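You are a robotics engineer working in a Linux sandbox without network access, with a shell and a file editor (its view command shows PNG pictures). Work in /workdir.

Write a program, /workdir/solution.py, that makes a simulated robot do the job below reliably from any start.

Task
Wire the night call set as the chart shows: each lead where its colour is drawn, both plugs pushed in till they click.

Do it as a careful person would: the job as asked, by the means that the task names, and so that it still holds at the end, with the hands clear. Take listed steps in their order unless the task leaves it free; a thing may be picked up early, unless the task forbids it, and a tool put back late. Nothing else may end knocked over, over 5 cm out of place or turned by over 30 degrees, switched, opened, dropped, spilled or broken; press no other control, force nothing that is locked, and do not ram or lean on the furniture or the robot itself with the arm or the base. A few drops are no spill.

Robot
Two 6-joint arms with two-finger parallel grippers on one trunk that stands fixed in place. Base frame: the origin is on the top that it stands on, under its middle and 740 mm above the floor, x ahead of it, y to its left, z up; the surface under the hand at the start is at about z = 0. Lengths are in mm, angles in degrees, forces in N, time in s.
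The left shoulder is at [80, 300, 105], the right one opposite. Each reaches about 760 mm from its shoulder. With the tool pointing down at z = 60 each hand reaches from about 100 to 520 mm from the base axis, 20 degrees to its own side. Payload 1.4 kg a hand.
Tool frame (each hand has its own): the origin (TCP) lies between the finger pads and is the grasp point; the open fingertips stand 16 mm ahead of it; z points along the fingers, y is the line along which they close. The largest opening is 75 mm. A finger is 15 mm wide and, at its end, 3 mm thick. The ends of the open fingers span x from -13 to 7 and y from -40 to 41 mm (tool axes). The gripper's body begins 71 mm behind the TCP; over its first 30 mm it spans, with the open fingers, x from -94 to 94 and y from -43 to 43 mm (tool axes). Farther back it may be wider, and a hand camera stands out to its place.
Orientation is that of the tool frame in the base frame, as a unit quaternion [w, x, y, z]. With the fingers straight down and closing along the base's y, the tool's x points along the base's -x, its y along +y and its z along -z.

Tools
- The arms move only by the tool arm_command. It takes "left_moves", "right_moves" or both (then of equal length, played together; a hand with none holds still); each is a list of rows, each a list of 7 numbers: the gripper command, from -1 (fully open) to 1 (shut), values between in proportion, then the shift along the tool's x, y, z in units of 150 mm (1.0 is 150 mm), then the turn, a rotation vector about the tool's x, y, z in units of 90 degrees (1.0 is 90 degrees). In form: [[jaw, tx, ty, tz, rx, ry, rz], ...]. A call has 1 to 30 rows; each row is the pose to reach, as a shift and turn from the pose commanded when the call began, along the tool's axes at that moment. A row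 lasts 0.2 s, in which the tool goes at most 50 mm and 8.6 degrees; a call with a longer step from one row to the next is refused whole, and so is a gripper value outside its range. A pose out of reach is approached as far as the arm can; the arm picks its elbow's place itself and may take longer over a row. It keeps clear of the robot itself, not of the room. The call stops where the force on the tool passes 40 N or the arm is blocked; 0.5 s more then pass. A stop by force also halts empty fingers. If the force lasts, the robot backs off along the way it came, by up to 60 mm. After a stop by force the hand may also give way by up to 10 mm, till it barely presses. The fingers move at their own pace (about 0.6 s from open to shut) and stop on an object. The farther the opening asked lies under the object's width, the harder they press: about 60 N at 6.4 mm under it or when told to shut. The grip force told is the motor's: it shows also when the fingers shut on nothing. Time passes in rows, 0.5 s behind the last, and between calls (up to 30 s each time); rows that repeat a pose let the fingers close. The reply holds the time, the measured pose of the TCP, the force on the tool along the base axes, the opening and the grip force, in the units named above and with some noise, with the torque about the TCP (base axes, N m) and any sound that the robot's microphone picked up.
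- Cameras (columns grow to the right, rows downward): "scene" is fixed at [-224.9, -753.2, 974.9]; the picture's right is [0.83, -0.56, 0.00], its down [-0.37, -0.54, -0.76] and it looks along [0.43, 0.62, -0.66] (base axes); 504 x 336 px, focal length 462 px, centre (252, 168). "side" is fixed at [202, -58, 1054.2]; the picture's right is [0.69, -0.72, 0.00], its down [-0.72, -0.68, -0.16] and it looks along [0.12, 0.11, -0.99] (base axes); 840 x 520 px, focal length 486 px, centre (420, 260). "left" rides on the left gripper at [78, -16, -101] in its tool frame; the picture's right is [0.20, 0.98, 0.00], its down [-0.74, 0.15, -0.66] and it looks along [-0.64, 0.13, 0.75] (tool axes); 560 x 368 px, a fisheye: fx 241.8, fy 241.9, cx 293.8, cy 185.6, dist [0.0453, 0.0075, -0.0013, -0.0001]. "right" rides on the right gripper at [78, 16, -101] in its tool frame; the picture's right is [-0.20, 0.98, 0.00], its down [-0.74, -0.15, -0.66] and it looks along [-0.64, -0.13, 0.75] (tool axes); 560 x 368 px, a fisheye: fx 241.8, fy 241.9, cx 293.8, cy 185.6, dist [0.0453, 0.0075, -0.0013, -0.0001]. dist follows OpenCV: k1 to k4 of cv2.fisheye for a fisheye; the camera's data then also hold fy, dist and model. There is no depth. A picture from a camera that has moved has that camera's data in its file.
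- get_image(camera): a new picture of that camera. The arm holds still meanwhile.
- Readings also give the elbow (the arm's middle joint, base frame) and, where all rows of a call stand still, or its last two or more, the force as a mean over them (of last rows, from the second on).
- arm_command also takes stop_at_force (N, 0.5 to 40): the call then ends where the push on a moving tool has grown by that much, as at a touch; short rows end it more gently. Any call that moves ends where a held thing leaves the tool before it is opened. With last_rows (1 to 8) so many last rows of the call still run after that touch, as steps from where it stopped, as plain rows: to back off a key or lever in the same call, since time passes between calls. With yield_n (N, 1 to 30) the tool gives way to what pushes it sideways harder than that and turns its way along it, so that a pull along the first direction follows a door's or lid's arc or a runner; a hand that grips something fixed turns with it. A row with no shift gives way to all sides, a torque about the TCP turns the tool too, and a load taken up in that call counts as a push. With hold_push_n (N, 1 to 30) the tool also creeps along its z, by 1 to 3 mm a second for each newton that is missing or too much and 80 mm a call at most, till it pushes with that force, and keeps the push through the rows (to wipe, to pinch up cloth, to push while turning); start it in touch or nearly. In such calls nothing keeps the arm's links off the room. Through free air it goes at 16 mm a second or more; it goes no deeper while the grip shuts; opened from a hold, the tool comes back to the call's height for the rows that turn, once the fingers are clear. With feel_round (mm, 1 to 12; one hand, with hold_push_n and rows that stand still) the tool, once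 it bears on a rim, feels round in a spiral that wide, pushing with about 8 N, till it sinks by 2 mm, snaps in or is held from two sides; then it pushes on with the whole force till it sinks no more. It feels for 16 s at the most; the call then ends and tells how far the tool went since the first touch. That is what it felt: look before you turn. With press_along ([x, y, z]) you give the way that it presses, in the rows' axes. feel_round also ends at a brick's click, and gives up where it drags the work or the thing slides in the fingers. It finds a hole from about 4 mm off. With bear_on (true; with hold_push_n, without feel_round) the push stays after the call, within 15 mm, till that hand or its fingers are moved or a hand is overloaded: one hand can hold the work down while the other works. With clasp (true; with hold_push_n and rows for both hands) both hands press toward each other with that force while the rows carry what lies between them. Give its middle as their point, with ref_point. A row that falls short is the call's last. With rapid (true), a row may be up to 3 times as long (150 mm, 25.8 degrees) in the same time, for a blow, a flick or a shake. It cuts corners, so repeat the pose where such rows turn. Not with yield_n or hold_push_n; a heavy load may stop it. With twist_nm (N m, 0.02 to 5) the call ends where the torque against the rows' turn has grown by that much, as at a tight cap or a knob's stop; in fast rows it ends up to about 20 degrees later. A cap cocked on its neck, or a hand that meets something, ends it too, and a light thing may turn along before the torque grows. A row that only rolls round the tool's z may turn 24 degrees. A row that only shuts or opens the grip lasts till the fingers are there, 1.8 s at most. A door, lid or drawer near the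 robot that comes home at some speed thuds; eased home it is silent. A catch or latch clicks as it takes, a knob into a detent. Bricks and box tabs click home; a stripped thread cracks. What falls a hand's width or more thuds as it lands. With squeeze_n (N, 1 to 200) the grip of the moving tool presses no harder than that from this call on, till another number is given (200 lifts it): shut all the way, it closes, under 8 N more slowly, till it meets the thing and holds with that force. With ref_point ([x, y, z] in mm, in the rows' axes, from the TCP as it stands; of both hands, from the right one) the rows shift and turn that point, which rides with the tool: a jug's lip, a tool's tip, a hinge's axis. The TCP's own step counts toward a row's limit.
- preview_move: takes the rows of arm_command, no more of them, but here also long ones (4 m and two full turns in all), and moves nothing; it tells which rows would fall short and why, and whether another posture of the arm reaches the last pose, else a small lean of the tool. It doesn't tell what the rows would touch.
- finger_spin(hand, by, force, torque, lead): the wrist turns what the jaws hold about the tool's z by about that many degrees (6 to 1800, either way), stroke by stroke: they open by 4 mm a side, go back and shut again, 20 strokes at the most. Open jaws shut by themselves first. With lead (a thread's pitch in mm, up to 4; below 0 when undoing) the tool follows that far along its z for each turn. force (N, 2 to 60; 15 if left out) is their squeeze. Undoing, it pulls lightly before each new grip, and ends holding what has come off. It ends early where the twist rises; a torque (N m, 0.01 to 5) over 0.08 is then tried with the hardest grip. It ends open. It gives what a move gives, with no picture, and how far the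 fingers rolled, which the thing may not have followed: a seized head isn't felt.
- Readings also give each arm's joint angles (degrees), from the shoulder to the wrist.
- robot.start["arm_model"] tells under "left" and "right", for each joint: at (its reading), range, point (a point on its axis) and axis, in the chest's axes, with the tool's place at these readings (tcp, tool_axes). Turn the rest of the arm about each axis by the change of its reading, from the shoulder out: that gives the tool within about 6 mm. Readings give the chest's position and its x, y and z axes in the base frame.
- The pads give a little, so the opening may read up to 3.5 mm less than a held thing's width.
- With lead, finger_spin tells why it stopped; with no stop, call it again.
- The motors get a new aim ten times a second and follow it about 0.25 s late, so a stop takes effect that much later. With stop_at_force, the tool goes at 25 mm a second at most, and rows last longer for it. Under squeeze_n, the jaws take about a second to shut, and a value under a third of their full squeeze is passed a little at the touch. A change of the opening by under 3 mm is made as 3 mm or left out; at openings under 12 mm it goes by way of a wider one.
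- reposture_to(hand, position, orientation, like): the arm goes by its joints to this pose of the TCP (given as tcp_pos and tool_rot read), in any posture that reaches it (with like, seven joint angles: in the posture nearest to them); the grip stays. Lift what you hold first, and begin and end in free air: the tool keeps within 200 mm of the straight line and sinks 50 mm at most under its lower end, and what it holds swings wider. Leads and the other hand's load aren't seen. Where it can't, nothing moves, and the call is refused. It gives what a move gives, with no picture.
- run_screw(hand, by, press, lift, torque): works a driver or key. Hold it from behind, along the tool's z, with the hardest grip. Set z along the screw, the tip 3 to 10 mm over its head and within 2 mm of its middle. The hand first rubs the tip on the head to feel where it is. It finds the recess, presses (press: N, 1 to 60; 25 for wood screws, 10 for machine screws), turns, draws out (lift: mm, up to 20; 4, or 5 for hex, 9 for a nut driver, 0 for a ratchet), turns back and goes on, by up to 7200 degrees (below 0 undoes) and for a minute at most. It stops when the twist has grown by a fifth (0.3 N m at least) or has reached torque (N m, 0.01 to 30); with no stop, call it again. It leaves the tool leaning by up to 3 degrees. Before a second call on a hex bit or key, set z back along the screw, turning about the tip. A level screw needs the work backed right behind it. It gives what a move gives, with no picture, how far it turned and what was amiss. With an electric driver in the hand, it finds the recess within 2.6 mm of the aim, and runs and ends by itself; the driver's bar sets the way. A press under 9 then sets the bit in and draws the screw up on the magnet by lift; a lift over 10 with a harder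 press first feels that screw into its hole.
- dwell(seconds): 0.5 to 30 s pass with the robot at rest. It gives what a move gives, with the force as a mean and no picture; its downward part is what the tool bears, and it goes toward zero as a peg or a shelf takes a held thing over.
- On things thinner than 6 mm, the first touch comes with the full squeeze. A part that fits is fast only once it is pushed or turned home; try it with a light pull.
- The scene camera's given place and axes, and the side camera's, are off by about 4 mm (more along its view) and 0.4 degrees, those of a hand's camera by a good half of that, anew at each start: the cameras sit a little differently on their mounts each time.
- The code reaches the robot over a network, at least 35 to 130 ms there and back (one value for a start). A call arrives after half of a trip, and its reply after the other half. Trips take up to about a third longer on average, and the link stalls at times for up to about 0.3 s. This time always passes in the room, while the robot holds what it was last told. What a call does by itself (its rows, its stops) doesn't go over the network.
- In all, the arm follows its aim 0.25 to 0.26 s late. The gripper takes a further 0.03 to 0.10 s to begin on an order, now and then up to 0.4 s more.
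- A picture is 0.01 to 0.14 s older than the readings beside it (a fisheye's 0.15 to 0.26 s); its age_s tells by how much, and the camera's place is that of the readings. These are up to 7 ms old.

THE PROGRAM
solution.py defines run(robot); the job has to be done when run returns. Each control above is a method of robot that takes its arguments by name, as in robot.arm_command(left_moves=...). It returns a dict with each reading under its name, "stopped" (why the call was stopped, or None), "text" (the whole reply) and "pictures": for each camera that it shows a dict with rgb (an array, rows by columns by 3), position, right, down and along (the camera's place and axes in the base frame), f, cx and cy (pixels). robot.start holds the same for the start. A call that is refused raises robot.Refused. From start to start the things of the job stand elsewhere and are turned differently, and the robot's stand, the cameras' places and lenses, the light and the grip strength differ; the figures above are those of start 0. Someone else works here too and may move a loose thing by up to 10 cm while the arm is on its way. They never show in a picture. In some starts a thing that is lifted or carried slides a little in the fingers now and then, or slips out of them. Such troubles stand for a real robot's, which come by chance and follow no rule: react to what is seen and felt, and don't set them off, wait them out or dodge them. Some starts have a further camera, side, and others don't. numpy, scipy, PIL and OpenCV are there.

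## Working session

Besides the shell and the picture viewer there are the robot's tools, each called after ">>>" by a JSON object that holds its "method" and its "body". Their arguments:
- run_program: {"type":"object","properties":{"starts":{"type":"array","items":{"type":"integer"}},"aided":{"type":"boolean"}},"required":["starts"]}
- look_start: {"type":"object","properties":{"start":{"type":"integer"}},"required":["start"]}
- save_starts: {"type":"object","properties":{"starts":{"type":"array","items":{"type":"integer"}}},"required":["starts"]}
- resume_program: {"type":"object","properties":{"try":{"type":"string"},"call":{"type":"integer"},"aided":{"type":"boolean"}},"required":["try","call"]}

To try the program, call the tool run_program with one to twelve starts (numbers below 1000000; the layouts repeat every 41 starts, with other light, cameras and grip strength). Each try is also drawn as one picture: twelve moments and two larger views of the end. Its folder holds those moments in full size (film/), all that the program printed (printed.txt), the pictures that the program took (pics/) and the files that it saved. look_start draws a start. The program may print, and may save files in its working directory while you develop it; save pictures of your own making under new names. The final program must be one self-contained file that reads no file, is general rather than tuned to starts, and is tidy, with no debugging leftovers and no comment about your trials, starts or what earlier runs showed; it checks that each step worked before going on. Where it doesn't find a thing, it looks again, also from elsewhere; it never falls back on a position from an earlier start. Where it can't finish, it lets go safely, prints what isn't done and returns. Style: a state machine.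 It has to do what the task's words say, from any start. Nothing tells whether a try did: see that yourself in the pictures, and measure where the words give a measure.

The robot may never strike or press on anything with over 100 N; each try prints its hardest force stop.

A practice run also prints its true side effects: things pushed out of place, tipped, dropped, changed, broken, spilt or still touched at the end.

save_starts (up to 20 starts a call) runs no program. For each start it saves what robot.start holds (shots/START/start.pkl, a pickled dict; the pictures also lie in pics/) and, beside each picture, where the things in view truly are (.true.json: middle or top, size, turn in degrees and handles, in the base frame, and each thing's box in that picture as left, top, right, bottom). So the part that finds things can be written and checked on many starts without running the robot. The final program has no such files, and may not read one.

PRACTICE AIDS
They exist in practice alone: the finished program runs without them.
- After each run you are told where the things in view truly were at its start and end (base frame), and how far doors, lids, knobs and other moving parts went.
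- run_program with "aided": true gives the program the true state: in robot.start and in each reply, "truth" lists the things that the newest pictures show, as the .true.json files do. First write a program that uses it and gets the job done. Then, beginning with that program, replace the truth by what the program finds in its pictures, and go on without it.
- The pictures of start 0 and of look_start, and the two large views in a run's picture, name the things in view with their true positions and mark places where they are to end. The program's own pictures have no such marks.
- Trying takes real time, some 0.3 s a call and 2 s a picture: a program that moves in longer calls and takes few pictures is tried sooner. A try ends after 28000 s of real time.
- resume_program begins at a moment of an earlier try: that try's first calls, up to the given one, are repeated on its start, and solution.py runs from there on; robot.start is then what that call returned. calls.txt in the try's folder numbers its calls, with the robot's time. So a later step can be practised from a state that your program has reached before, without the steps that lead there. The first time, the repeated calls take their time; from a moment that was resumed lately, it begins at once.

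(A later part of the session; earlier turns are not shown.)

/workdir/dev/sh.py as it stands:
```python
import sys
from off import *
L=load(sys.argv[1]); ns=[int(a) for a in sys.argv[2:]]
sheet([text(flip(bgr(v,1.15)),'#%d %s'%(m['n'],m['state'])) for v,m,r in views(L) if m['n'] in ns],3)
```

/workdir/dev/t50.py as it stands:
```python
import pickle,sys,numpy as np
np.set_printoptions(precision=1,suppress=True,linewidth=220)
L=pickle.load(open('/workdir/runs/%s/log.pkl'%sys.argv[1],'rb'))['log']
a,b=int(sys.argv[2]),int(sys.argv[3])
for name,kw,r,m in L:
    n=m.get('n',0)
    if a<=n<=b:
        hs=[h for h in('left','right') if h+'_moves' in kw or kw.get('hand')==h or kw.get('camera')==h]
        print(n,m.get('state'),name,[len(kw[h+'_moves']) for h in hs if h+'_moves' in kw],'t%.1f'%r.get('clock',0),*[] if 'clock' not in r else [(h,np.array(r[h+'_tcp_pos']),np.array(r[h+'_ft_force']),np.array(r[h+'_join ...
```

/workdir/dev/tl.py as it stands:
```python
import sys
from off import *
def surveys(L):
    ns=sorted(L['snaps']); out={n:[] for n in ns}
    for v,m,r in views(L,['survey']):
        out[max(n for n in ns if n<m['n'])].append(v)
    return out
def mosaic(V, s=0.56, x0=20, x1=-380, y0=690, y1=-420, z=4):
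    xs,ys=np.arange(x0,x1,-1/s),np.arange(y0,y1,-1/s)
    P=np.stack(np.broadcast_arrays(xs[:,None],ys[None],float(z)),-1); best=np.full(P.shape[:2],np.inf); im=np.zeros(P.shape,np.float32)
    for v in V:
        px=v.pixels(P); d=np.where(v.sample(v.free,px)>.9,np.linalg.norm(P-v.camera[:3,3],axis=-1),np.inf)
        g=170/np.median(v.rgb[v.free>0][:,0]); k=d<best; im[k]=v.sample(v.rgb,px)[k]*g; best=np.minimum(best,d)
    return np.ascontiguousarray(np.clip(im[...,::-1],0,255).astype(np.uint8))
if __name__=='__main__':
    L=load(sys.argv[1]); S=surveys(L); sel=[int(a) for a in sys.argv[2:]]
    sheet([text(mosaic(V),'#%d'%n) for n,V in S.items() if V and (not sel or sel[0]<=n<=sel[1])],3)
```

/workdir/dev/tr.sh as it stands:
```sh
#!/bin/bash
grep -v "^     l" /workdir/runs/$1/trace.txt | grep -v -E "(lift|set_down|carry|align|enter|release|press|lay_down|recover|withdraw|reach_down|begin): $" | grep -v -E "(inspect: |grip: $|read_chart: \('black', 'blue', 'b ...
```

>>> {"method": "run_program", "body": {"starts": [8,0,1,3,4,6], "aided": true}}

```text
start 8: the program ran to its end; ended at 932 s after 694 calls; force stops 0; side effects: none; picture: runs/024_start8/film.png
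truly, at the start (base frame, mm): black lead middle [245.0, 74.0, 2.0]; black plug middle [358.0, 100.0, 6.0], turned -91.0 degrees; black plug middle [357.0, 32.0, 6.0], turned -91.0 degrees; blue lead middle [140.0, 8.0, 3.0]; blue plug middle [265.0, 30.0, 8.0], turned -96.0 degrees; blue plug middle [259.0, -38.0, 8.0], turned -96.0 degrees; red lead middle [217.0, 224.0, 3.0]; red plug middle [334.0, 276.0, 8.0], turned -81.0 degrees; red plug middle [344.0, 209.0, 8.0], turned -81.0 degrees; green lead middle [263.0, 484.0, 2.0]; green plug middle [383.0, 485.0, 6.0], turned -106.0 degrees; green plug middle [364.0, 419.0, 6.0], turned -106.0 degrees; yellow lead middle [249.0, -89.0, 2.0]; yellow plug middle [351.0, -25.0, 6.0], turned -74.0 degrees; yellow plug middle [369.0, -91.0, 6.0], turned -74.0 degrees
truly, at the end (base frame, mm): black lead middle [315.0, 293.0, 26.0]; black plug middle [409.0, 415.0, 42.0], turned -90.0 degrees; black plug middle [409.0, 175.0, 42.0], turned -91.0 degrees; blue lead middle [300.0, 254.0, 23.0]; blue plug middle [419.0, 310.0, 42.0], turned -90.0 degrees; blue plug middle [420.0, 218.0, 42.0], turned -90.0 degrees; red lead middle [300.0, 37.0, 21.0]; red plug middle [420.0, 86.0, 42.0], turned -90.0 degrees; red plug middle [420.0, -5.0, 42.0], turned -90.0 degrees; green lead middle [311.0, 21.0, 27.0]; green plug middle [412.0, -89.0, 42.0], turned -90.0 degrees; yellow lead middle [300.0, -165.0, 26.0]; yellow plug middle [412.0, -131.0, 42.0], turned -90.0 degrees; yellow plug middle [412.0, -215.0, 42.0], turned -90.0 degrees
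trouble in reach_down: the fingers are held off the red lead
All five leads are wired as the chart shows.
FILLED [0, 1, 2, 3, 4, 5, 6, 7, 8, 9] troubles 1 rounds 16

start 0: the program ran to its end; ended at 873 s after 626 calls; force stops 0; side effects: none; picture: runs/024_start0/film.png
truly, at the start (base frame, mm): black lead middle [285.0, -25.0, 2.0]; black plug middle [380.0, 11.0, 6.0], turned -68.0 degrees; black plug middle [406.0, -52.0, 6.0], turned -68.0 degrees; blue lead middle [197.0, -76.0, 3.0]; blue plug middle [325.0, -81.0, 8.0], turned -108.0 degrees; blue plug middle [304.0, -146.0, 8.0], turned -108.0 degrees; red lead middle [243.0, 119.0, 3.0]; red plug middle [348.0, 191.0, 8.0], turned -71.0 degrees; red plug middle [370.0, 126.0, 8.0], turned -71.0 degrees; green lead middle [196.0, 273.0, 2.0]; green plug middle [303.0, 326.0, 6.0], turned -80.0 degrees; green plug middle [315.0, 259.0, 6.0], turned -80.0 degrees; yellow lead middle [287.0, -212.0, 2.0]; yellow plug middle [401.0, -171.0, 6.0], turned -87.0 degrees; yellow plug middle [404.0, -239.0, 6.0], turned -87.0 degrees
truly, at the end (base frame, mm): black lead middle [368.0, 202.0, 24.0]; black plug middle [460.0, 315.0, 42.0], turned -89.0 degrees; black plug middle [460.0, 74.0, 43.0], turned -90.0 degrees; blue lead middle [350.0, 158.0, 22.0]; blue plug middle [470.0, 210.0, 42.0], turned -90.0 degrees; blue plug middle [470.0, 118.0, 42.0], turned -90.0 degrees; red lead middle [357.0, -69.0, 34.0]; red plug middle [470.0, -14.0, 42.0], turned -90.0 degrees; red plug middle [470.0, -105.0, 42.0], turned -90.0 degrees; green lead middle [360.0, -82.0, 43.0]; green plug middle [462.0, 30.0, 42.0], turned -89.0 degrees; green plug middle [462.0, -189.0, 42.0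], turned -90.0 degrees; yellow lead middle [350.0, -272.0, 23.0]; yellow plug middle [462.0, -231.0, 42.0], turned -90.0 degrees; yellow plug middle [462.0, -315.0, 42.0], turned -90.0 degrees
All five leads are wired as the chart shows.
FILLED [0, 1, 2, 3, 4, 5, 6, 7, 8, 9] troubles 0 rounds 14

start 1: the program ran to its end; ended at 839 s after 615 calls; force stops 0; side effects: none; picture: runs/024_start1/film.png
truly, at the start (base frame, mm): black lead middle [304.0, -88.0, 2.0]; black plug middle [412.0, -41.0, 6.0], turned -83.0 degrees; black plug middle [420.0, -109.0, 6.0], turned -83.0 degrees; blue lead middle [210.0, -52.0, 4.0]; blue plug middle [337.0, -36.0, 8.0], turned -98.0 degrees; blue plug middle [326.0, -104.0, 8.0], turned -98.0 degrees; red lead middle [240.0, 150.0, 3.0]; red plug middle [351.0, 212.0, 8.0], turned -77.0 degrees; red plug middle [367.0, 145.0, 8.0], turned -77.0 degrees; green lead middle [254.0, 367.0, 2.0]; green plug middle [371.0, 395.0, 6.0], turned -93.0 degrees; green plug middle [367.0, 327.0, 6.0], turned -93.0 degrees; yellow lead middle [303.0, -230.0, 2.0]; yellow plug middle [417.0, -192.0, 6.0], turned -88.0 degrees; yellow plug middle [420.0, -260.0, 6.0], turned -88.0 degrees
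truly, at the end (base frame, mm): black lead middle [365.0, 243.0, 26.0]; black plug middle [460.0, 364.0, 41.0], turned -90.0 degrees; black plug middle [459.0, 125.0, 43.0], turned -91.0 degrees; blue lead middle [350.0, 210.0, 22.0]; blue plug middle [470.0, 260.0, 42.0], turned -90.0 degrees; blue plug middle [470.0, 168.0, 42.0], turned -90.0 degrees; red lead middle [350.0, -8.0, 19.0]; red plug middle [470.0, 36.0, 42.0], turned -90.0 degrees; red plug middle [470.0, -55.0, 42.0], turned -90.0 degrees; green lead middle [361.0, -31.0, 25.0]; green plug middle [462.0, 80.0, 42.0], turned -90.0 degrees; green plug middle [462.0, -139.0, 42.0], turned -90.0 degrees; yellow lead middle [350.0, -215.0, 25.0]; yellow plug middle [462.0, -181.0, 42.0], turned -90.0 degrees; yellow plug middle [462.0, -265.0, 42.0], turned -91.0 degrees
All five leads are wired as the chart shows.
FILLED [0, 1, 2, 3, 4, 5, 6, 7, 8, 9] troubles 0 rounds 13

start 3: the program ran to its end; ended at 1053 s after 735 calls; force stops 0; side effects: none; picture: runs/024_start3/film.png
truly, at the start (base frame, mm): black lead middle [298.0, -19.0, 2.0]; black plug middle [414.0, 1.0, 6.0], turned -97.0 degrees; black plug middle [406.0, -66.0, 6.0], turned -97.0 degrees; blue lead middle [274.0, -130.0, 3.0]; blue plug middle [401.0, -122.0, 8.0], turned -101.0 degrees; blue plug middle [388.0, -188.0, 8.0], turned -101.0 degrees; red lead middle [259.0, 163.0, 3.0]; red plug middle [381.0, 126.0, 8.0], turned -122.0 degrees; red plug middle [345.0, 68.0, 8.0], turned -122.0 degrees; green lead middle [312.0, 312.0, 2.0]; green plug middle [428.0, 280.0, 6.0], turned -122.0 degrees; green plug middle [392.0, 223.0, 6.0], turned -122.0 degrees; yellow lead middle [307.0, -289.0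, 2.0]; yellow plug middle [420.0, -246.0, 6.0], turned -85.0 degrees; yellow plug middle [425.0, -314.0, 6.0], turned -85.0 degrees
truly, at the end (base frame, mm): black lead middle [365.0, 143.0, 26.0]; black plug middle [460.0, 265.0, 42.0], turned -89.0 degrees; black plug middle [460.0, 24.0, 42.0], turned -90.0 degrees; blue lead middle [350.0, 115.0, 20.0]; blue plug middle [469.0, 160.0, 42.0], turned -90.0 degrees; blue plug middle [470.0, 68.0, 42.0], turned -90.0 degrees; red lead middle [350.0, -110.0, 19.0]; red plug middle [470.0, -64.0, 42.0], turned -90.0 degrees; red plug middle [470.0, -155.0, 42.0], turned -90.0 degrees; green lead middle [361.0, -131.0, 24.0]; green plug middle [462.0, -20.0, 42.0], turned -90.0 degrees; green plug middle [462.0, -239.0, 42.0], turned -91.0 degrees; yellow lead middle [350.0, -315.0, 25.0]; yellow plug middle [462.0, -281.0, 42.0], turned -90.0 degrees; yellow plug middle [462.0, -365.0, 42.0], turned -91.0 degrees
All five leads are wired as the chart shows.
FILLED [0, 1, 2, 3, 4, 5, 6, 7, 8, 9] troubles 0 rounds 16

start 4: the program ran to its end; ended at 1135 s after 843 calls; force stops 0; side effects: none; picture: runs/024_start4/film.png
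truly, at the start (base frame, mm): black lead middle [209.0, -23.0, 5.0]; black plug middle [325.0, -7.0, 6.0], turned -101.0 degrees; black plug middle [311.0, -74.0, 6.0], turned -101.0 degrees; blue lead middle [108.0, -114.0, 3.0]; blue plug middle [221.0, -54.0, 8.0], turned -78.0 degrees; blue plug middle [235.0, -121.0, 8.0], turned -78.0 degrees; red lead middle [227.0, 74.0, 3.0]; red plug middle [330.0, 149.0, 8.0], turned -69.0 degrees; red plug middle [355.0, 86.0, 8.0], turned -69.0 degrees; green lead middle [210.0, 309.0, 2.0]; green plug middle [330.0, 299.0, 6.0], turned -112.0 degrees; green plug middle [305.0, 235.0, 6.0], turned -112.0 degrees; yellow lead middle [245.0, -283.0, 2.0]; yellow plug middle [365.0, -289.0, 6.0], turned -109.0 degrees; yellow plug middle [343.0, -353.0, 6.0], turned -109.0 degrees
truly, at the end (base frame, mm): black lead middle [315.0, 140.0, 26.0]; black plug middle [410.0, 265.0, 42.0], turned -89.0 degrees; black plug middle [410.0, 24.0, 42.0], turned -91.0 degrees; blue lead middle [300.0, 112.0, 20.0]; blue plug middle [420.0, 160.0, 42.0], turned -90.0 degrees; blue plug middle [419.0, 68.0, 42.0], turned -90.0 degrees; red lead middle [307.0, -119.0, 35.0]; red plug middle [420.0, -64.0, 42.0], turned -90.0 degrees; red plug middle [419.0, -155.0, 42.0], turned -90.0 degrees; green lead middle [310.0, -134.0, 41.0]; green plug middle [412.0, -20.0, 42.0], turned -90.0 degrees; green plug middle [412.0, -238.0, 42.0], turned -92.0 degrees; yellow lead middle [299.0, -322.0, 24.0]; yellow plug middle [412.0, -281.0, 42.0], turned -90.0 degrees; yellow plug middle [412.0, -365.0, 42.0], turned -90.0 degrees
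trouble in inspect: the plug sits askew in the fingers
All five leads are wired as the chart shows.
FILLED [0, 1, 2, 3, 4, 5, 6, 7, 8, 9] troubles 1 rounds 19

start 6: the program ran to its end; ended at 947 s after 683 calls; force stops 0; side effects: none; picture: runs/024_start6/film.png
truly, at the start (base frame, mm): black lead middle [299.0, 202.0, 2.0]; black plug middle [417.0, 199.0, 6.0], turned -109.0 degrees; black plug middle [395.0, 135.0, 6.0], turned -109.0 degrees; blue lead middle [281.0, 66.0, 3.0]; blue plug middle [408.0, 80.0, 8.0], turned -99.0 degrees; blue plug middle [397.0, 13.0, 8.0], turned -99.0 degrees; red lead middle [235.0, 288.0, 3.0]; red plug middle [359.0, 316.0, 8.0], turned -93.0 degrees; red plug middle [356.0, 248.0, 8.0], turned -95.0 degrees; green lead middle [170.0, 444.0, 2.0]; green plug middle [286.0, 416.0, 6.0], turned -120.0 degrees; green plug middle [252.0, 357.0, 6.0], turned -120.0 degrees; yellow lead middle [187.0, -116.0, 2.0]; yellow plug middle [299.0, -75.0, 6.0], turned -86.0 degrees; yellow plug middle [304.0, -143.0, 6.0], turned -86.0 degrees
truly, at the end (base frame, mm): black lead middle [365.0, 341.0, 26.0]; black plug middle [460.0, 465.0, 42.0], turned -90.0 degrees; black plug middle [459.0, 224.0, 42.0], turned -90.0 degrees; blue lead middle [350.0, 306.0, 23.0]; blue plug middle [470.0, 360.0, 42.0], turned -90.0 degrees; blue plug middle [470.0, 268.0, 42.0], turned -90.0 degrees; red lead middle [349.0, 87.0, 21.0]; red plug middle [470.0, 136.0, 42.0], turned -90.0 degrees; red plug middle [470.0, 45.0, 42.0], turned -90.0 degrees; green lead middle [361.0, 70.0, 27.0]; green plug middle [462.0, 180.0, 42.0], turned -89.0 degrees; green plug middle [462.0, -39.0, 42.0], turned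 -90.0 degrees; yellow lead middle [350.0, -115.0, 26.0]; yellow plug middle [462.0, -81.0, 42.0], turned -90.0 degrees; yellow plug middle [462.0, -165.0, 42.0], turned -91.0 degrees
All five leads are wired as the chart shows.
FILLED [0, 1, 2, 3, 4, 5, 6, 7, 8, 9] troubles 0 rounds 15
```

```bash
cd /workdir/dev; for s in 8 0 1 3 4 6; do echo "--- $s"; ./tr.sh 024_start$s; done | grep -v -E "All five|finish|choose: $"
```

```text
--- 8
#19 choose: left red(-104,174,8) -> (-131,571,20) other (-108,508,20)
#58 choose: left blue(-177,-135,-6) skew -36 way 11 -> SOCKET 2 other (-85,210,0)
#58 approach: [-175.6 -136.7] yaw -6.1 fit 0.98 way 9 under {}
#112 choose: left blue(-118,209,39) -> SOCKET 1 other 
#156 choose: left green(-44,384,-16) -> (-120,-251,0) other (-120,-319,0)
#195 choose: left black(-69,-68,-2) -> SOCKET 3 other (-110,315,0)
#246 choose: left black(-136,290,70) way 2 -> SOCKET 0 other 
#246 approach: [-133.8 289.6] yaw 67.6 fit 0.95 way 1 under {}
#286 choose: right green(-147,-303,-12) -> (-90,-364,0) other (-90,-296,0)
#325 choose: right yellow(-78,-128,23) -> (-108,-508,-20) other (-131,-571,-20)
#364 choose: left red(-133,565,21) -> SOCKET 5 other (-110,-105,0)
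!! reach_down: the fingers are held off the red lead
#387 choose: left red(-134,502,36) -> SOCKET 6 other (-110,-13,0)
#446 choose: left red(-111,-4,24) -> SOCKET 5 other 
#496 choose: right green(-146,-307,7) -> SOCKET 4 other (-110,-189,0)
#550 choose: left green(-117,-184,-61) -> SOCKET 7 other 
#550 approach: [-117.3 -185.2] yaw -60.7 fit 0.98 under {'red': (88, 152)}
#595 choose: right yellow(-106,-510,-27) -> SOCKET 8 other (-110,-315,0)
#645 choose: right yellow(-106,-333,-39) -> SOCKET 9 other 
FILLED [0, 1, 2, 3, 4, 5, 6, 7, 8, 9] troubles 1 rounds 16
--- 0
#19 choose: right red(-115,123,19) -> (-90,-379,0) other (-90,-311,0)
#58 choose: left blue(-181,-142,-18) -> SOCKET 2 other (-85,210,0)
#111 choose: left blue(-123,224,37) -> SOCKET 1 other 
#158 choose: left green(-162,259,10) -> (-112,431,12) other (-127,498,12)
#197 choose: left black(-95,11,23) -> SOCKET 0 other (-85,44,0)
#249 choose: left black(-156,102,-47) way 6 -> SOCKET 3 other 
#249 approach: [-155.8 102.9] yaw -47.2 fit 0.94 way 6 under {'blue': (22, 90)}
#293 choose: right red(-128,-328,-8) -> SOCKET 5 other (-110,-105,0)
#344 choose: right red(-113,-121,-30) -> SOCKET 6 other 
#390 choose: right yellow(-77,-170,3) -> (-90,-281,0) other (-90,-349,0)
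#429 choose: left green(-179,476,24) -> SOCKET 4 other (-110,-174,0)
#481 choose: left green(-156,-137,-59) -> SOCKET 7 other 
#527 choose: right yellow(-140,-336,-1) -> SOCKET 9 other (-110,-231,0)
#577 choose: right yellow(-134,-208,38) -> SOCKET 8 other 
FILLED [0, 1, 2, 3, 4, 5, 6, 7, 8, 9] troubles 0 rounds 14
--- 1
#19 choose: right red(-117,93,13) -> (-94,-453,-7) other (-85,-386,-7)
#59 choose: left blue(-159,-152,-9) way 13 -> SOCKET 2 other (-110,210,0)
#59 approach: [-159. -152.] yaw -9.7 fit 0.98 way 7 under {}
#115 choose: left blue(-139,221,44) -> SOCKET 1 other 
#160 choose: left green(-106,344,-3) -> (-127,498,12) other (-112,431,12)
#199 choose: left black(-64,-90,7) -> SOCKET 0 other (-85,44,0)
#252 choose: left black(-116,85,-54) way 3 -> SOCKET 3 other 
#252 approach: [-115.6 85.3] yaw -54.7 fit 0.96 way 1 under {'blue': (20, 128)}
#297 choose: right red(-97,-452,-3) -> SOCKET 6 other (-110,-13,0)
#355 choose: left red(-101,-5,29) -> SOCKET 5 other 
#406 choose: left green(-128,497,13) -> SOCKET 4 other (-110,-174,0)
#464 choose: left green(-159,-137,-53) -> SOCKET 7 other 
#512 choose: right yellow(-61,-242,3) way 1 -> SOCKET 8 other (-110,-315,0)
#512 approach: [ -61.2 -241.6] yaw 3.2 fit 0.97 way 1 under {}
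#566 choose: right yellow(-141,-344,-54) -> SOCKET 9 other 
FILLED [0, 1, 2, 3, 4, 5, 6, 7, 8, 9] troubles 0 rounds 13
--- 3
#19 choose: left red(-103,182,-33) -> (-129,542,17) other (-110,477,17)
#59 choose: right blue(-97,-135,-12) -> SOCKET 2 other (-110,210,0)
#119 choose: left blue(-124,207,35) -> SOCKET 1 other 
#166 choose: left green(-84,273,-33) -> (-88,341,3) other (-91,408,3)
#205 choose: left green(-88,340,5) -> (-88,341,3) other (-91,408,3)
#244 choose: left green(-138,397,4) -> (-91,408,3) other (-88,341,3)
#283 choose: left black(-61,52,-7) -> SOCKET 0 other (-85,59,0)
#341 choose: left black(-121,88,-49) -> SOCKET 3 other 
#341 approach: [-121. 87.9] yaw -49.5 fit 0.94 under {'blue': (120, 126)}
#386 choose: left red(-129,538,16) -> SOCKET 5 other (-85,-105,0)
#439 choose: right red(-112,-113,-38) -> SOCKET 6 other 
#490 choose: right yellow(-58,-196,5) way 1 -> (-90,-281,0) other (-90,-349,0)
#490 approach: [ -58.6 -195.6] yaw 5.8 fit 0.97 way 1 under {}
#530 choose: left green(-93,410,2) -> SOCKET 4 other (-145,-159,0)
#583 choose: left green(-180,-122,-67) -> SOCKET 7 other 
#627 choose: right yellow(-89,-281,-5) -> SOCKET 8 other (-110,-330,0)
#681 choose: right yellow(-148,-337,-56) -> SOCKET 9 other 
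FILLED [0, 1, 2, 3, 4, 5, 6, 7, 8, 9] troubles 0 rounds 16
--- 4
#19 choose: left black(-114,-23,-11) -> (-109,492,18) other (-130,557,18)
#58 choose: right red(-104,195,20) -> (-116,-371,-6) other (-123,-438,-6)
#97 choose: right blue(-199,-72,12) -> SOCKET 2 other (-110,210,0)
#154 choose: left blue(-129,203,37) -> SOCKET 1 other 
#201 choose: left green(-96,349,-22) -> (-134,615,24) other (-105,554,24)
#201 approach: [-97.2 349. ] yaw -21.8 fit 0.99 under {'black': (124, 204)}
#241 choose: left green(-111,522,19) -> (-105,554,24) other (-134,615,24)
#281 choose: left green(-156,599,40) -> (-134,615,24) other (-105,554,24)
#321 choose: left green(-139,611,25) -> (-134,615,24) other (-105,554,24)
#361 choose: left black(-114,484,30) -> SOCKET 3 other (-85,315,0)
#419 choose: right black(-139,289,67) way 1 -> SOCKET 0 other 
#419 approach: [-139.8 289.4] yaw 66.7 fit 0.93 way 1 under {}
#458 choose: left black(-84,172,7) -> SOCKET 0 other 
#458 approach: [-84.6 170.3] yaw 5.1 fit 0.94 under {'blue': (114, 118)}
#504 choose: right red(-116,-369,-19) -> SOCKET 5 other (-110,-105,0)
#559 choose: right red(-121,-119,-38) -> SOCKET 6 other 
#605 choose: right yellow(-86,-302,-19) -> (-90,-349,0) other (-90,-281,0)
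#644 choose: left green(-135,609,21) -> SOCKET 4 other (-110,-174,0)
#694 choose: left green(-150,-130,-50) -> SOCKET 7 other 
#742 choose: right yellow(-91,-349,1) -> SOCKET 9 other (-110,-231,0)
#796 choose: right yellow(-134,-198,43) -> SOCKET 8 other 
FILLED [0, 1, 2, 3, 4, 5, 6, 7, 8, 9] troubles 1 rounds 19
--- 6
#19 choose: left black(-79,-13,-18) -> (-86,371,6) other (-93,438,6)
#58 choose: left red(-125,167,-3) -> (-90,-191,0) other (-90,-259,0)
#97 choose: left black(-88,370,20) -> (-83,416,10) other (-96,483,10)
#136 choose: left green(-190,267,-30) -> (-133,601,23) other (-106,538,23)
#175 choose: left blue(-88,-135,-9) -> SOCKET 2 other (-110,210,0)
#236 choose: left blue(-154,220,52) -> SOCKET 1 other 
#284 choose: left black(-80,414,18) -> SOCKET 3 other (-110,315,0)
#337 choose: left black(-114,300,64) way 5 -> SOCKET 0 other 
#337 approach: [-114.1 299.6] yaw 63.3 fit 0.93 way 4 under {}
#377 choose: left red(-93,-189,-11) -> SOCKET 5 other (-110,-105,0)
#437 choose: left red(-119,-107,-35) -> SOCKET 6 other 
#485 choose: left green(-105,536,30) -> SOCKET 7 other (-110,45,0)
#536 choose: right green(-129,37,60) -> SOCKET 4 other 
#580 choose: right yellow(-178,-224,4) -> SOCKET 8 other (-110,-315,0)
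#634 choose: right yellow(-130,-343,-50) -> SOCKET 9 other 
FILLED [0, 1, 2, 3, 4, 5, 6, 7, 8, 9] troubles 0 rounds 15
```

View /workdir/runs/024_start4/film.png

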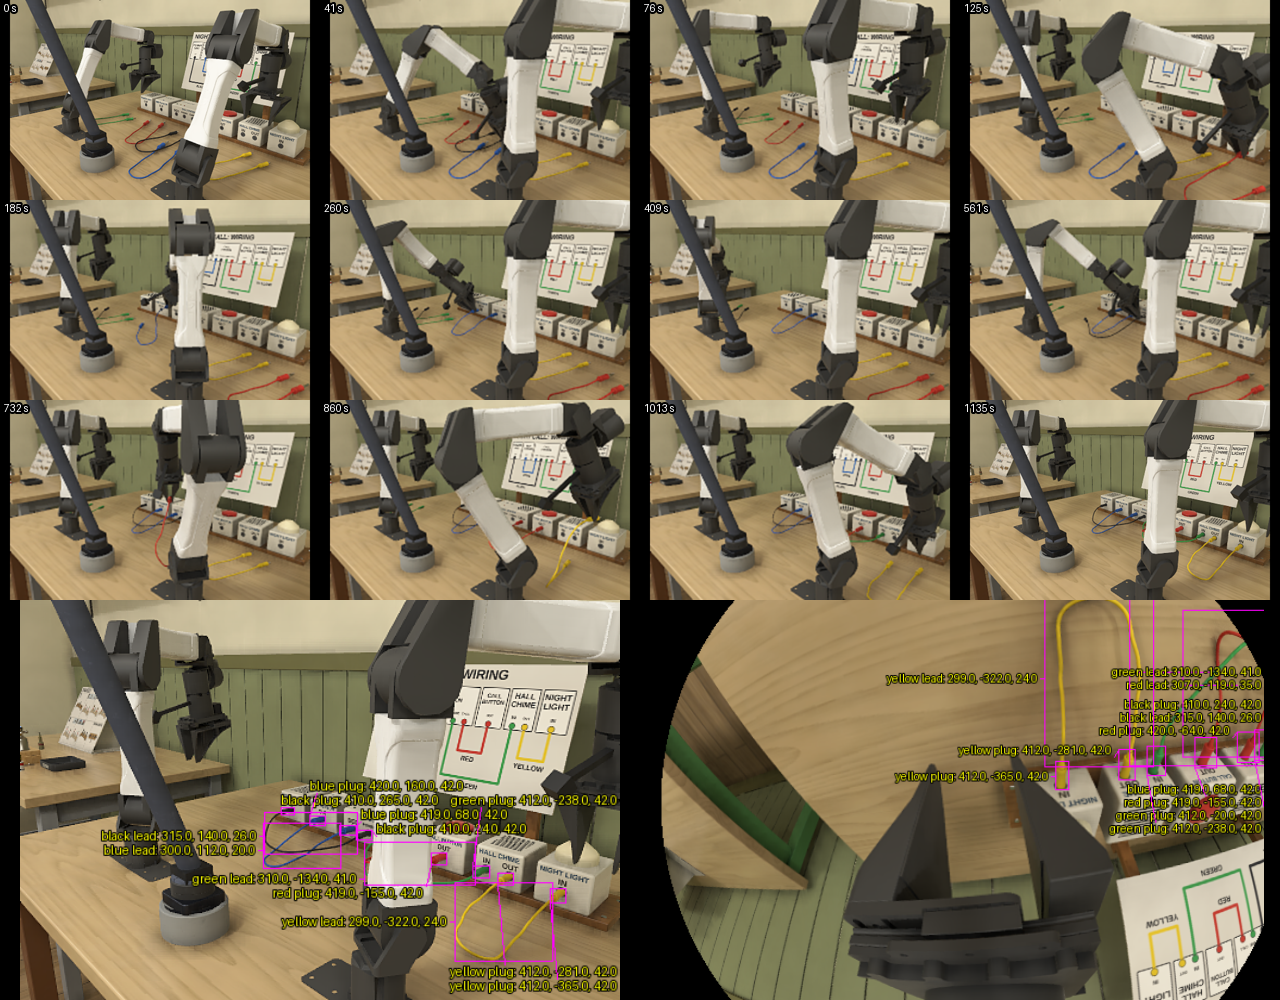

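```bash
cd /workdir/dev; python3 tl.py 024_start4 0 620; grep -A22 "^#419 .*choose" /workdir/runs/024_start4/trace.txt | cut -c1-200
```

```text
#419 t592 cpu1.4 choose: right black(-139,289,67) behind 0 turned 0 skew 0 way 1 -> SOCKET 0 other 
#419 t600 cpu0.5 approach: [-139.8  289.4] yaw 66.7 fit 0.93 way 1 under {}
#421 t605 cpu0.2 reach_down: 
#425 t606 cpu0.1 grip: held [ 1.2  0.  -2.2  0.  -0.3  0. ] w 10.5 roll 38 sag [ 0.   0.3 -0.3  0.2  0.1 -0. ]
#427 t609 cpu0.0 lift: 
#429 t614 cpu0.1 carry: 
     look inspect marks 0 tip [  4.2 -18.6   1.7] turn [37.8 -0.4 -1. ] [(array([ 5.9, -5.9, -0.2]), 0)]
#432 t617 cpu0.1 inspect: held [-3.   0.   0.6  0.  -0.7  0. ] w 10.5 roll None sag [ 0.1  0.5 -0.8  0.3  0.1  0.1]
trouble in inspect: the plug sits askew in the fingers
#435 t618 cpu0.3 recover: 
#436 t626 cpu0.1 lay_down: 
#441 t629 cpu0.0 release: 
#443 t644 cpu5.0 survey: bla(-84,172,6 f0.98) gre(-117,529,16 f0.98) gre(-136,609,21 f0.98) red(-116,-369,-18 f0.99) red(-143,-413,-17 f0.98) yel(-85,-302,-19 f0.95) yel(-63,-238,-20 f0.97) marks [8, 
#458 t644 cpu1.4 choose: left black(-84,172,7) behind 0 turned 0 skew 0 way 0 -> SOCKET 0 other 
#458 t651 cpu0.4 approach: [-84.6 170.3] yaw 5.1 fit 0.94 way 0 under {'blue': (114, 118)}
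#460 t655 cpu0.1 reach_down: 
#464 t656 cpu0.1 grip: held [-0.3  0.  -0.7  0.  -0.1  0. ] w 10.7 roll -38 sag [-0.1 -0.4  0.   0.1 -0.1 -0.1]
#466 t659 cpu0.0 lift: 
#468 t664 cpu0.1 carry: 
     look inspect marks 13 tip [ -0.5 -12.8  -0.4] turn [-38.2  -0.   -0.1] [(array([10.8, -6.2,  0.9]), 0)]
#472 t669 cpu0.1 inspect: held [0.2 0.  0.4 0.  1.4 0. ] w 10.7 roll -38 sag [-0.2 -0.  -0.4  0.1 -0.4 -0.2]
     look align marks 13 tip [-4.3  2.6  0.8] turn [-37.8  -0.1   0.3] [(array([10.9, -7.3, -0.4]), 1)]
     look align marks 13 tip [-4.6 -1.6  0.9] turn [-37.8  -0.3  -0.5] [(array([10.1, -7.4, -0.3]), 1)]
```

View /tmp/a.png

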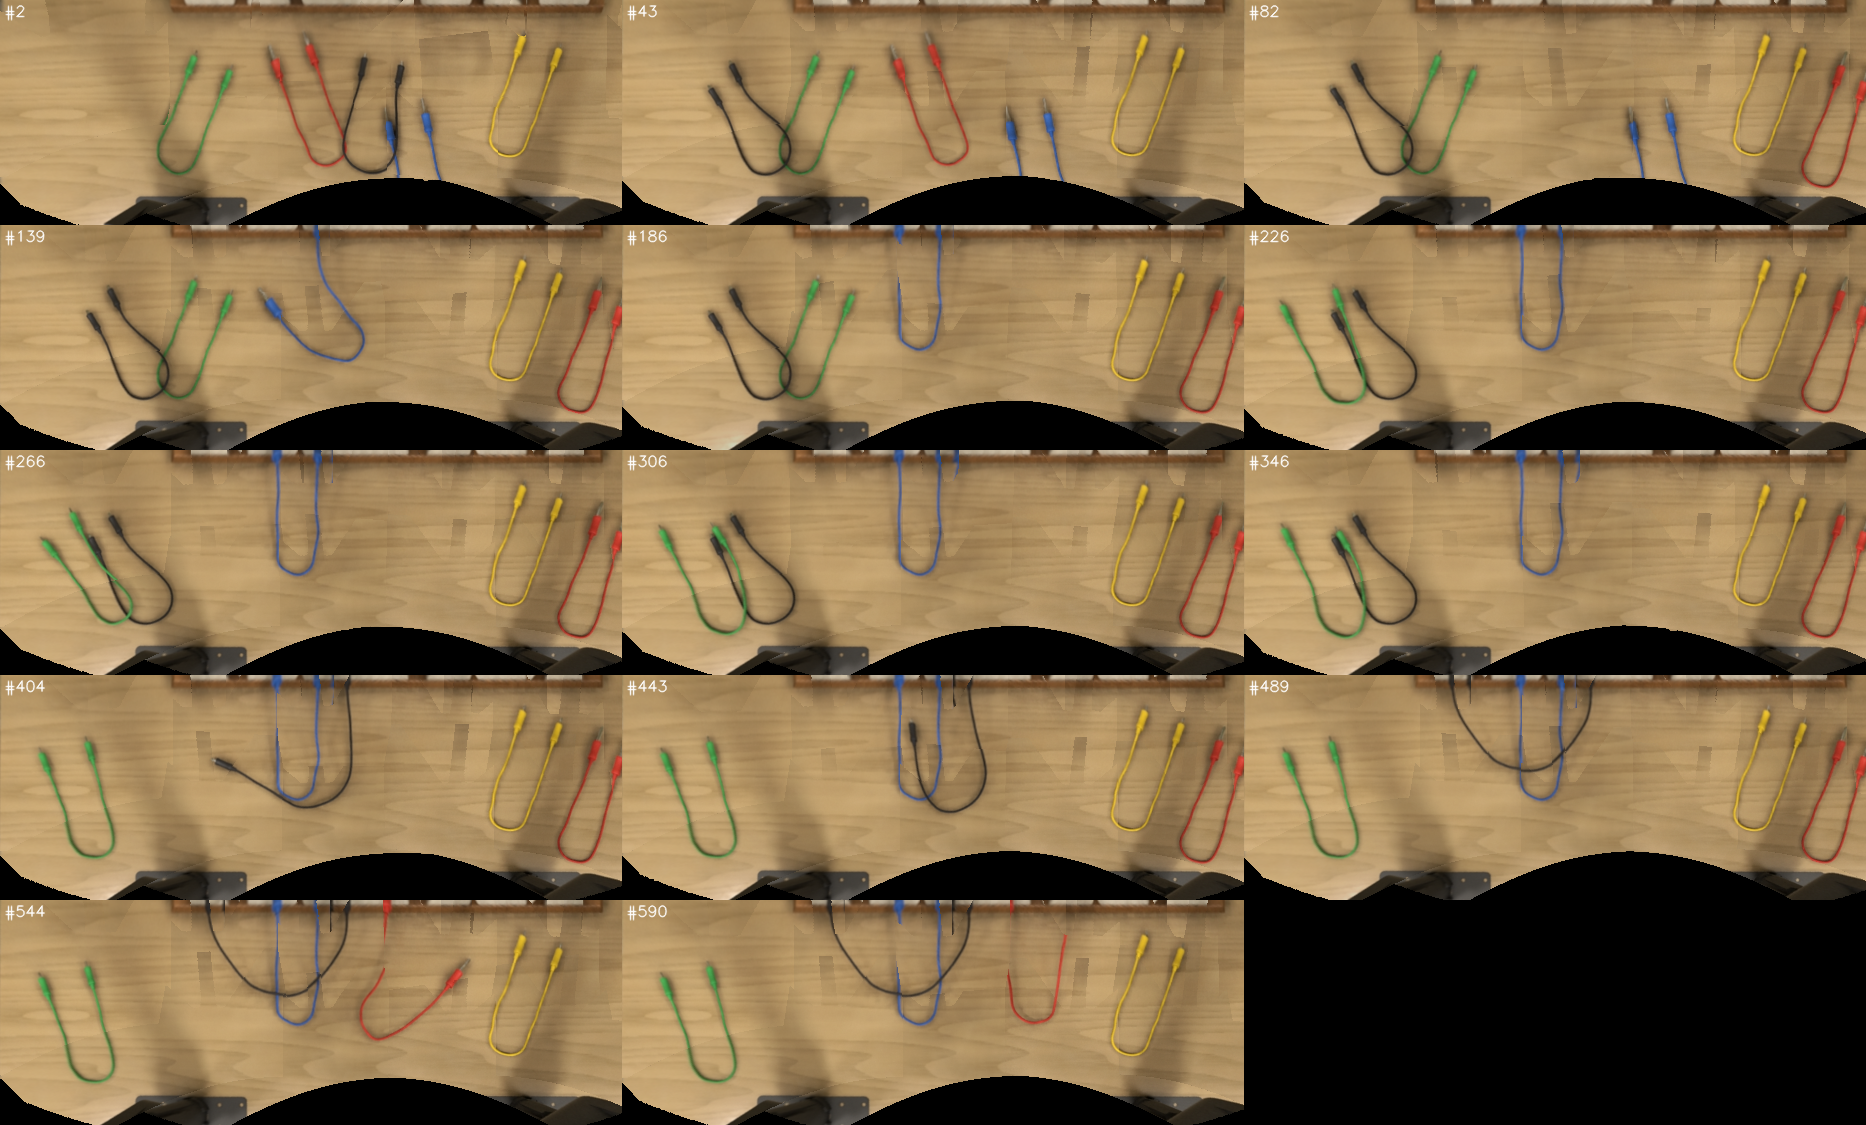

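```bash
cd /workdir/dev; python3 sh.py 024_start4 432 435 472; cp /tmp/a.png /tmp/b.png; python3 t50.py 024_start8 364 373 | sed 's/array//g' | cut -c1-200; python3 sh.py 024_start8 366 370; python3 - <<'E'
import cv2,numpy as np
a=cv2.imread('/tmp/a.png');b=cv2.imread('/tmp/b.png');w=max(a.shape[1],b.shape[1])
cv2.imwrite('/tmp/a.png',np.vstack([np.pad(i,((0,0),(0,w-i.shape[1]),(0,0))) for i in (b,a)]))
E
grep -A8 "^#364 .*choose" /workdir/runs/024_start8/trace.txt | cut -c1-200
```

```text
364 survey get_image [] t0.0 
365 approach arm_command [17, 17] t519.8 ('left', ([277.5, 673.6,  87.4]), ([0. , 0.1, 1.6]), ([-65.2,  16.5,   0. ,  97.9,  36.7,  65.8, -43.6]), 0.0) ('right', ([ 281.1, -447.5,  166.4]), ([-2.6,  3
366 approach get_image [] t0.0 
367 reach_down arm_command [4] t521.6 ('left', ([280.4, 679.4,  46.2]), ([0.5, 0.7, 2.9]), ([-65.3,  19.9,   0. , 103.3,  27.5,  65.4, -43.9]), 0.0) 
368 reach_down arm_command [2] t522.7 ('left', ([280.4, 679.3,  45.7]), ([-0.8, -0.5,  2. ]), ([-65.3,  20. ,   0. , 103.3,  27.5,  65.4, -43.9]), 26.9) 
369 reach_down arm_command [5] t524.3 ('left', ([279. , 679.4,  31.2]), ([-0.8,  0.1,  7.5]), ([-65.4,  21.5,   0. , 104.6,  25.2,  65.5, -43.7]), 26.9) 
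370 reach_down get_image [] t0.0 
371 release arm_command [2] t525.3 ('left', ([279.1, 679.4,  31.2]), ([-1.4,  0. ,  7. ]), ([-65.4,  21.5,   0. , 104.6,  25.3,  65.5, -43.7]), 26.9) 
372 release arm_command [4] t526.7 ('left', ([272.5, 676.5,  62.7]), ([ 0.3, -1.7, -2.5]), ([-66.1,  18.5,   0. , 100.8,  32.8,  65.4, -44.1]), 26.9) 
373 survey arm_command [13, 13] t529.9 ('left', ([285.9, 605. , 171.4]), ([-2.4, -3.5, -1.7]), ([-51.5,  22.9,   0. ,  65.3,  82.8,  82.1, -55.4]), 19.9) ('right', ([287.5, -61.3, 173.3]), ([-4.3, -4.
#364 t512 cpu1.4 choose: left red(-133,565,21) behind 0 turned 0 skew 0 way 0 -> SOCKET 5 other (-110,-105,0)
#364 t520 cpu0.4 approach: [-130.   572.2] yaw 20.5 fit 0.98 way 0 under {}
#366 t524 cpu0.1 reach_down: 
trouble in reach_down: the fingers are held off the red lead
#370 t524 cpu0.0 recover: 
#370 t527 cpu0.0 release: 
#372 t542 cpu4.3 survey: gre(-145,-307,7 f0.98) gre(-91,-364,10 f0.98) red(-133,565,20 f0.99) red(-134,502,36 f0.98) yel(-106,-510,-26 f0.96) yel(-137,-557,-28 f0.96) marks [8, 21, 17, 15, 18, 8, 10, 
#387 t542 cpu1.3 choose: left red(-134,502,36) behind 0 turned 0 skew 0 way 0 -> SOCKET 6 other (-110,-13,0)
#387 t549 cpu0.4 approach: [-129.8  510.8] yaw 34.7 fit 0.97 way 0 under {}
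```

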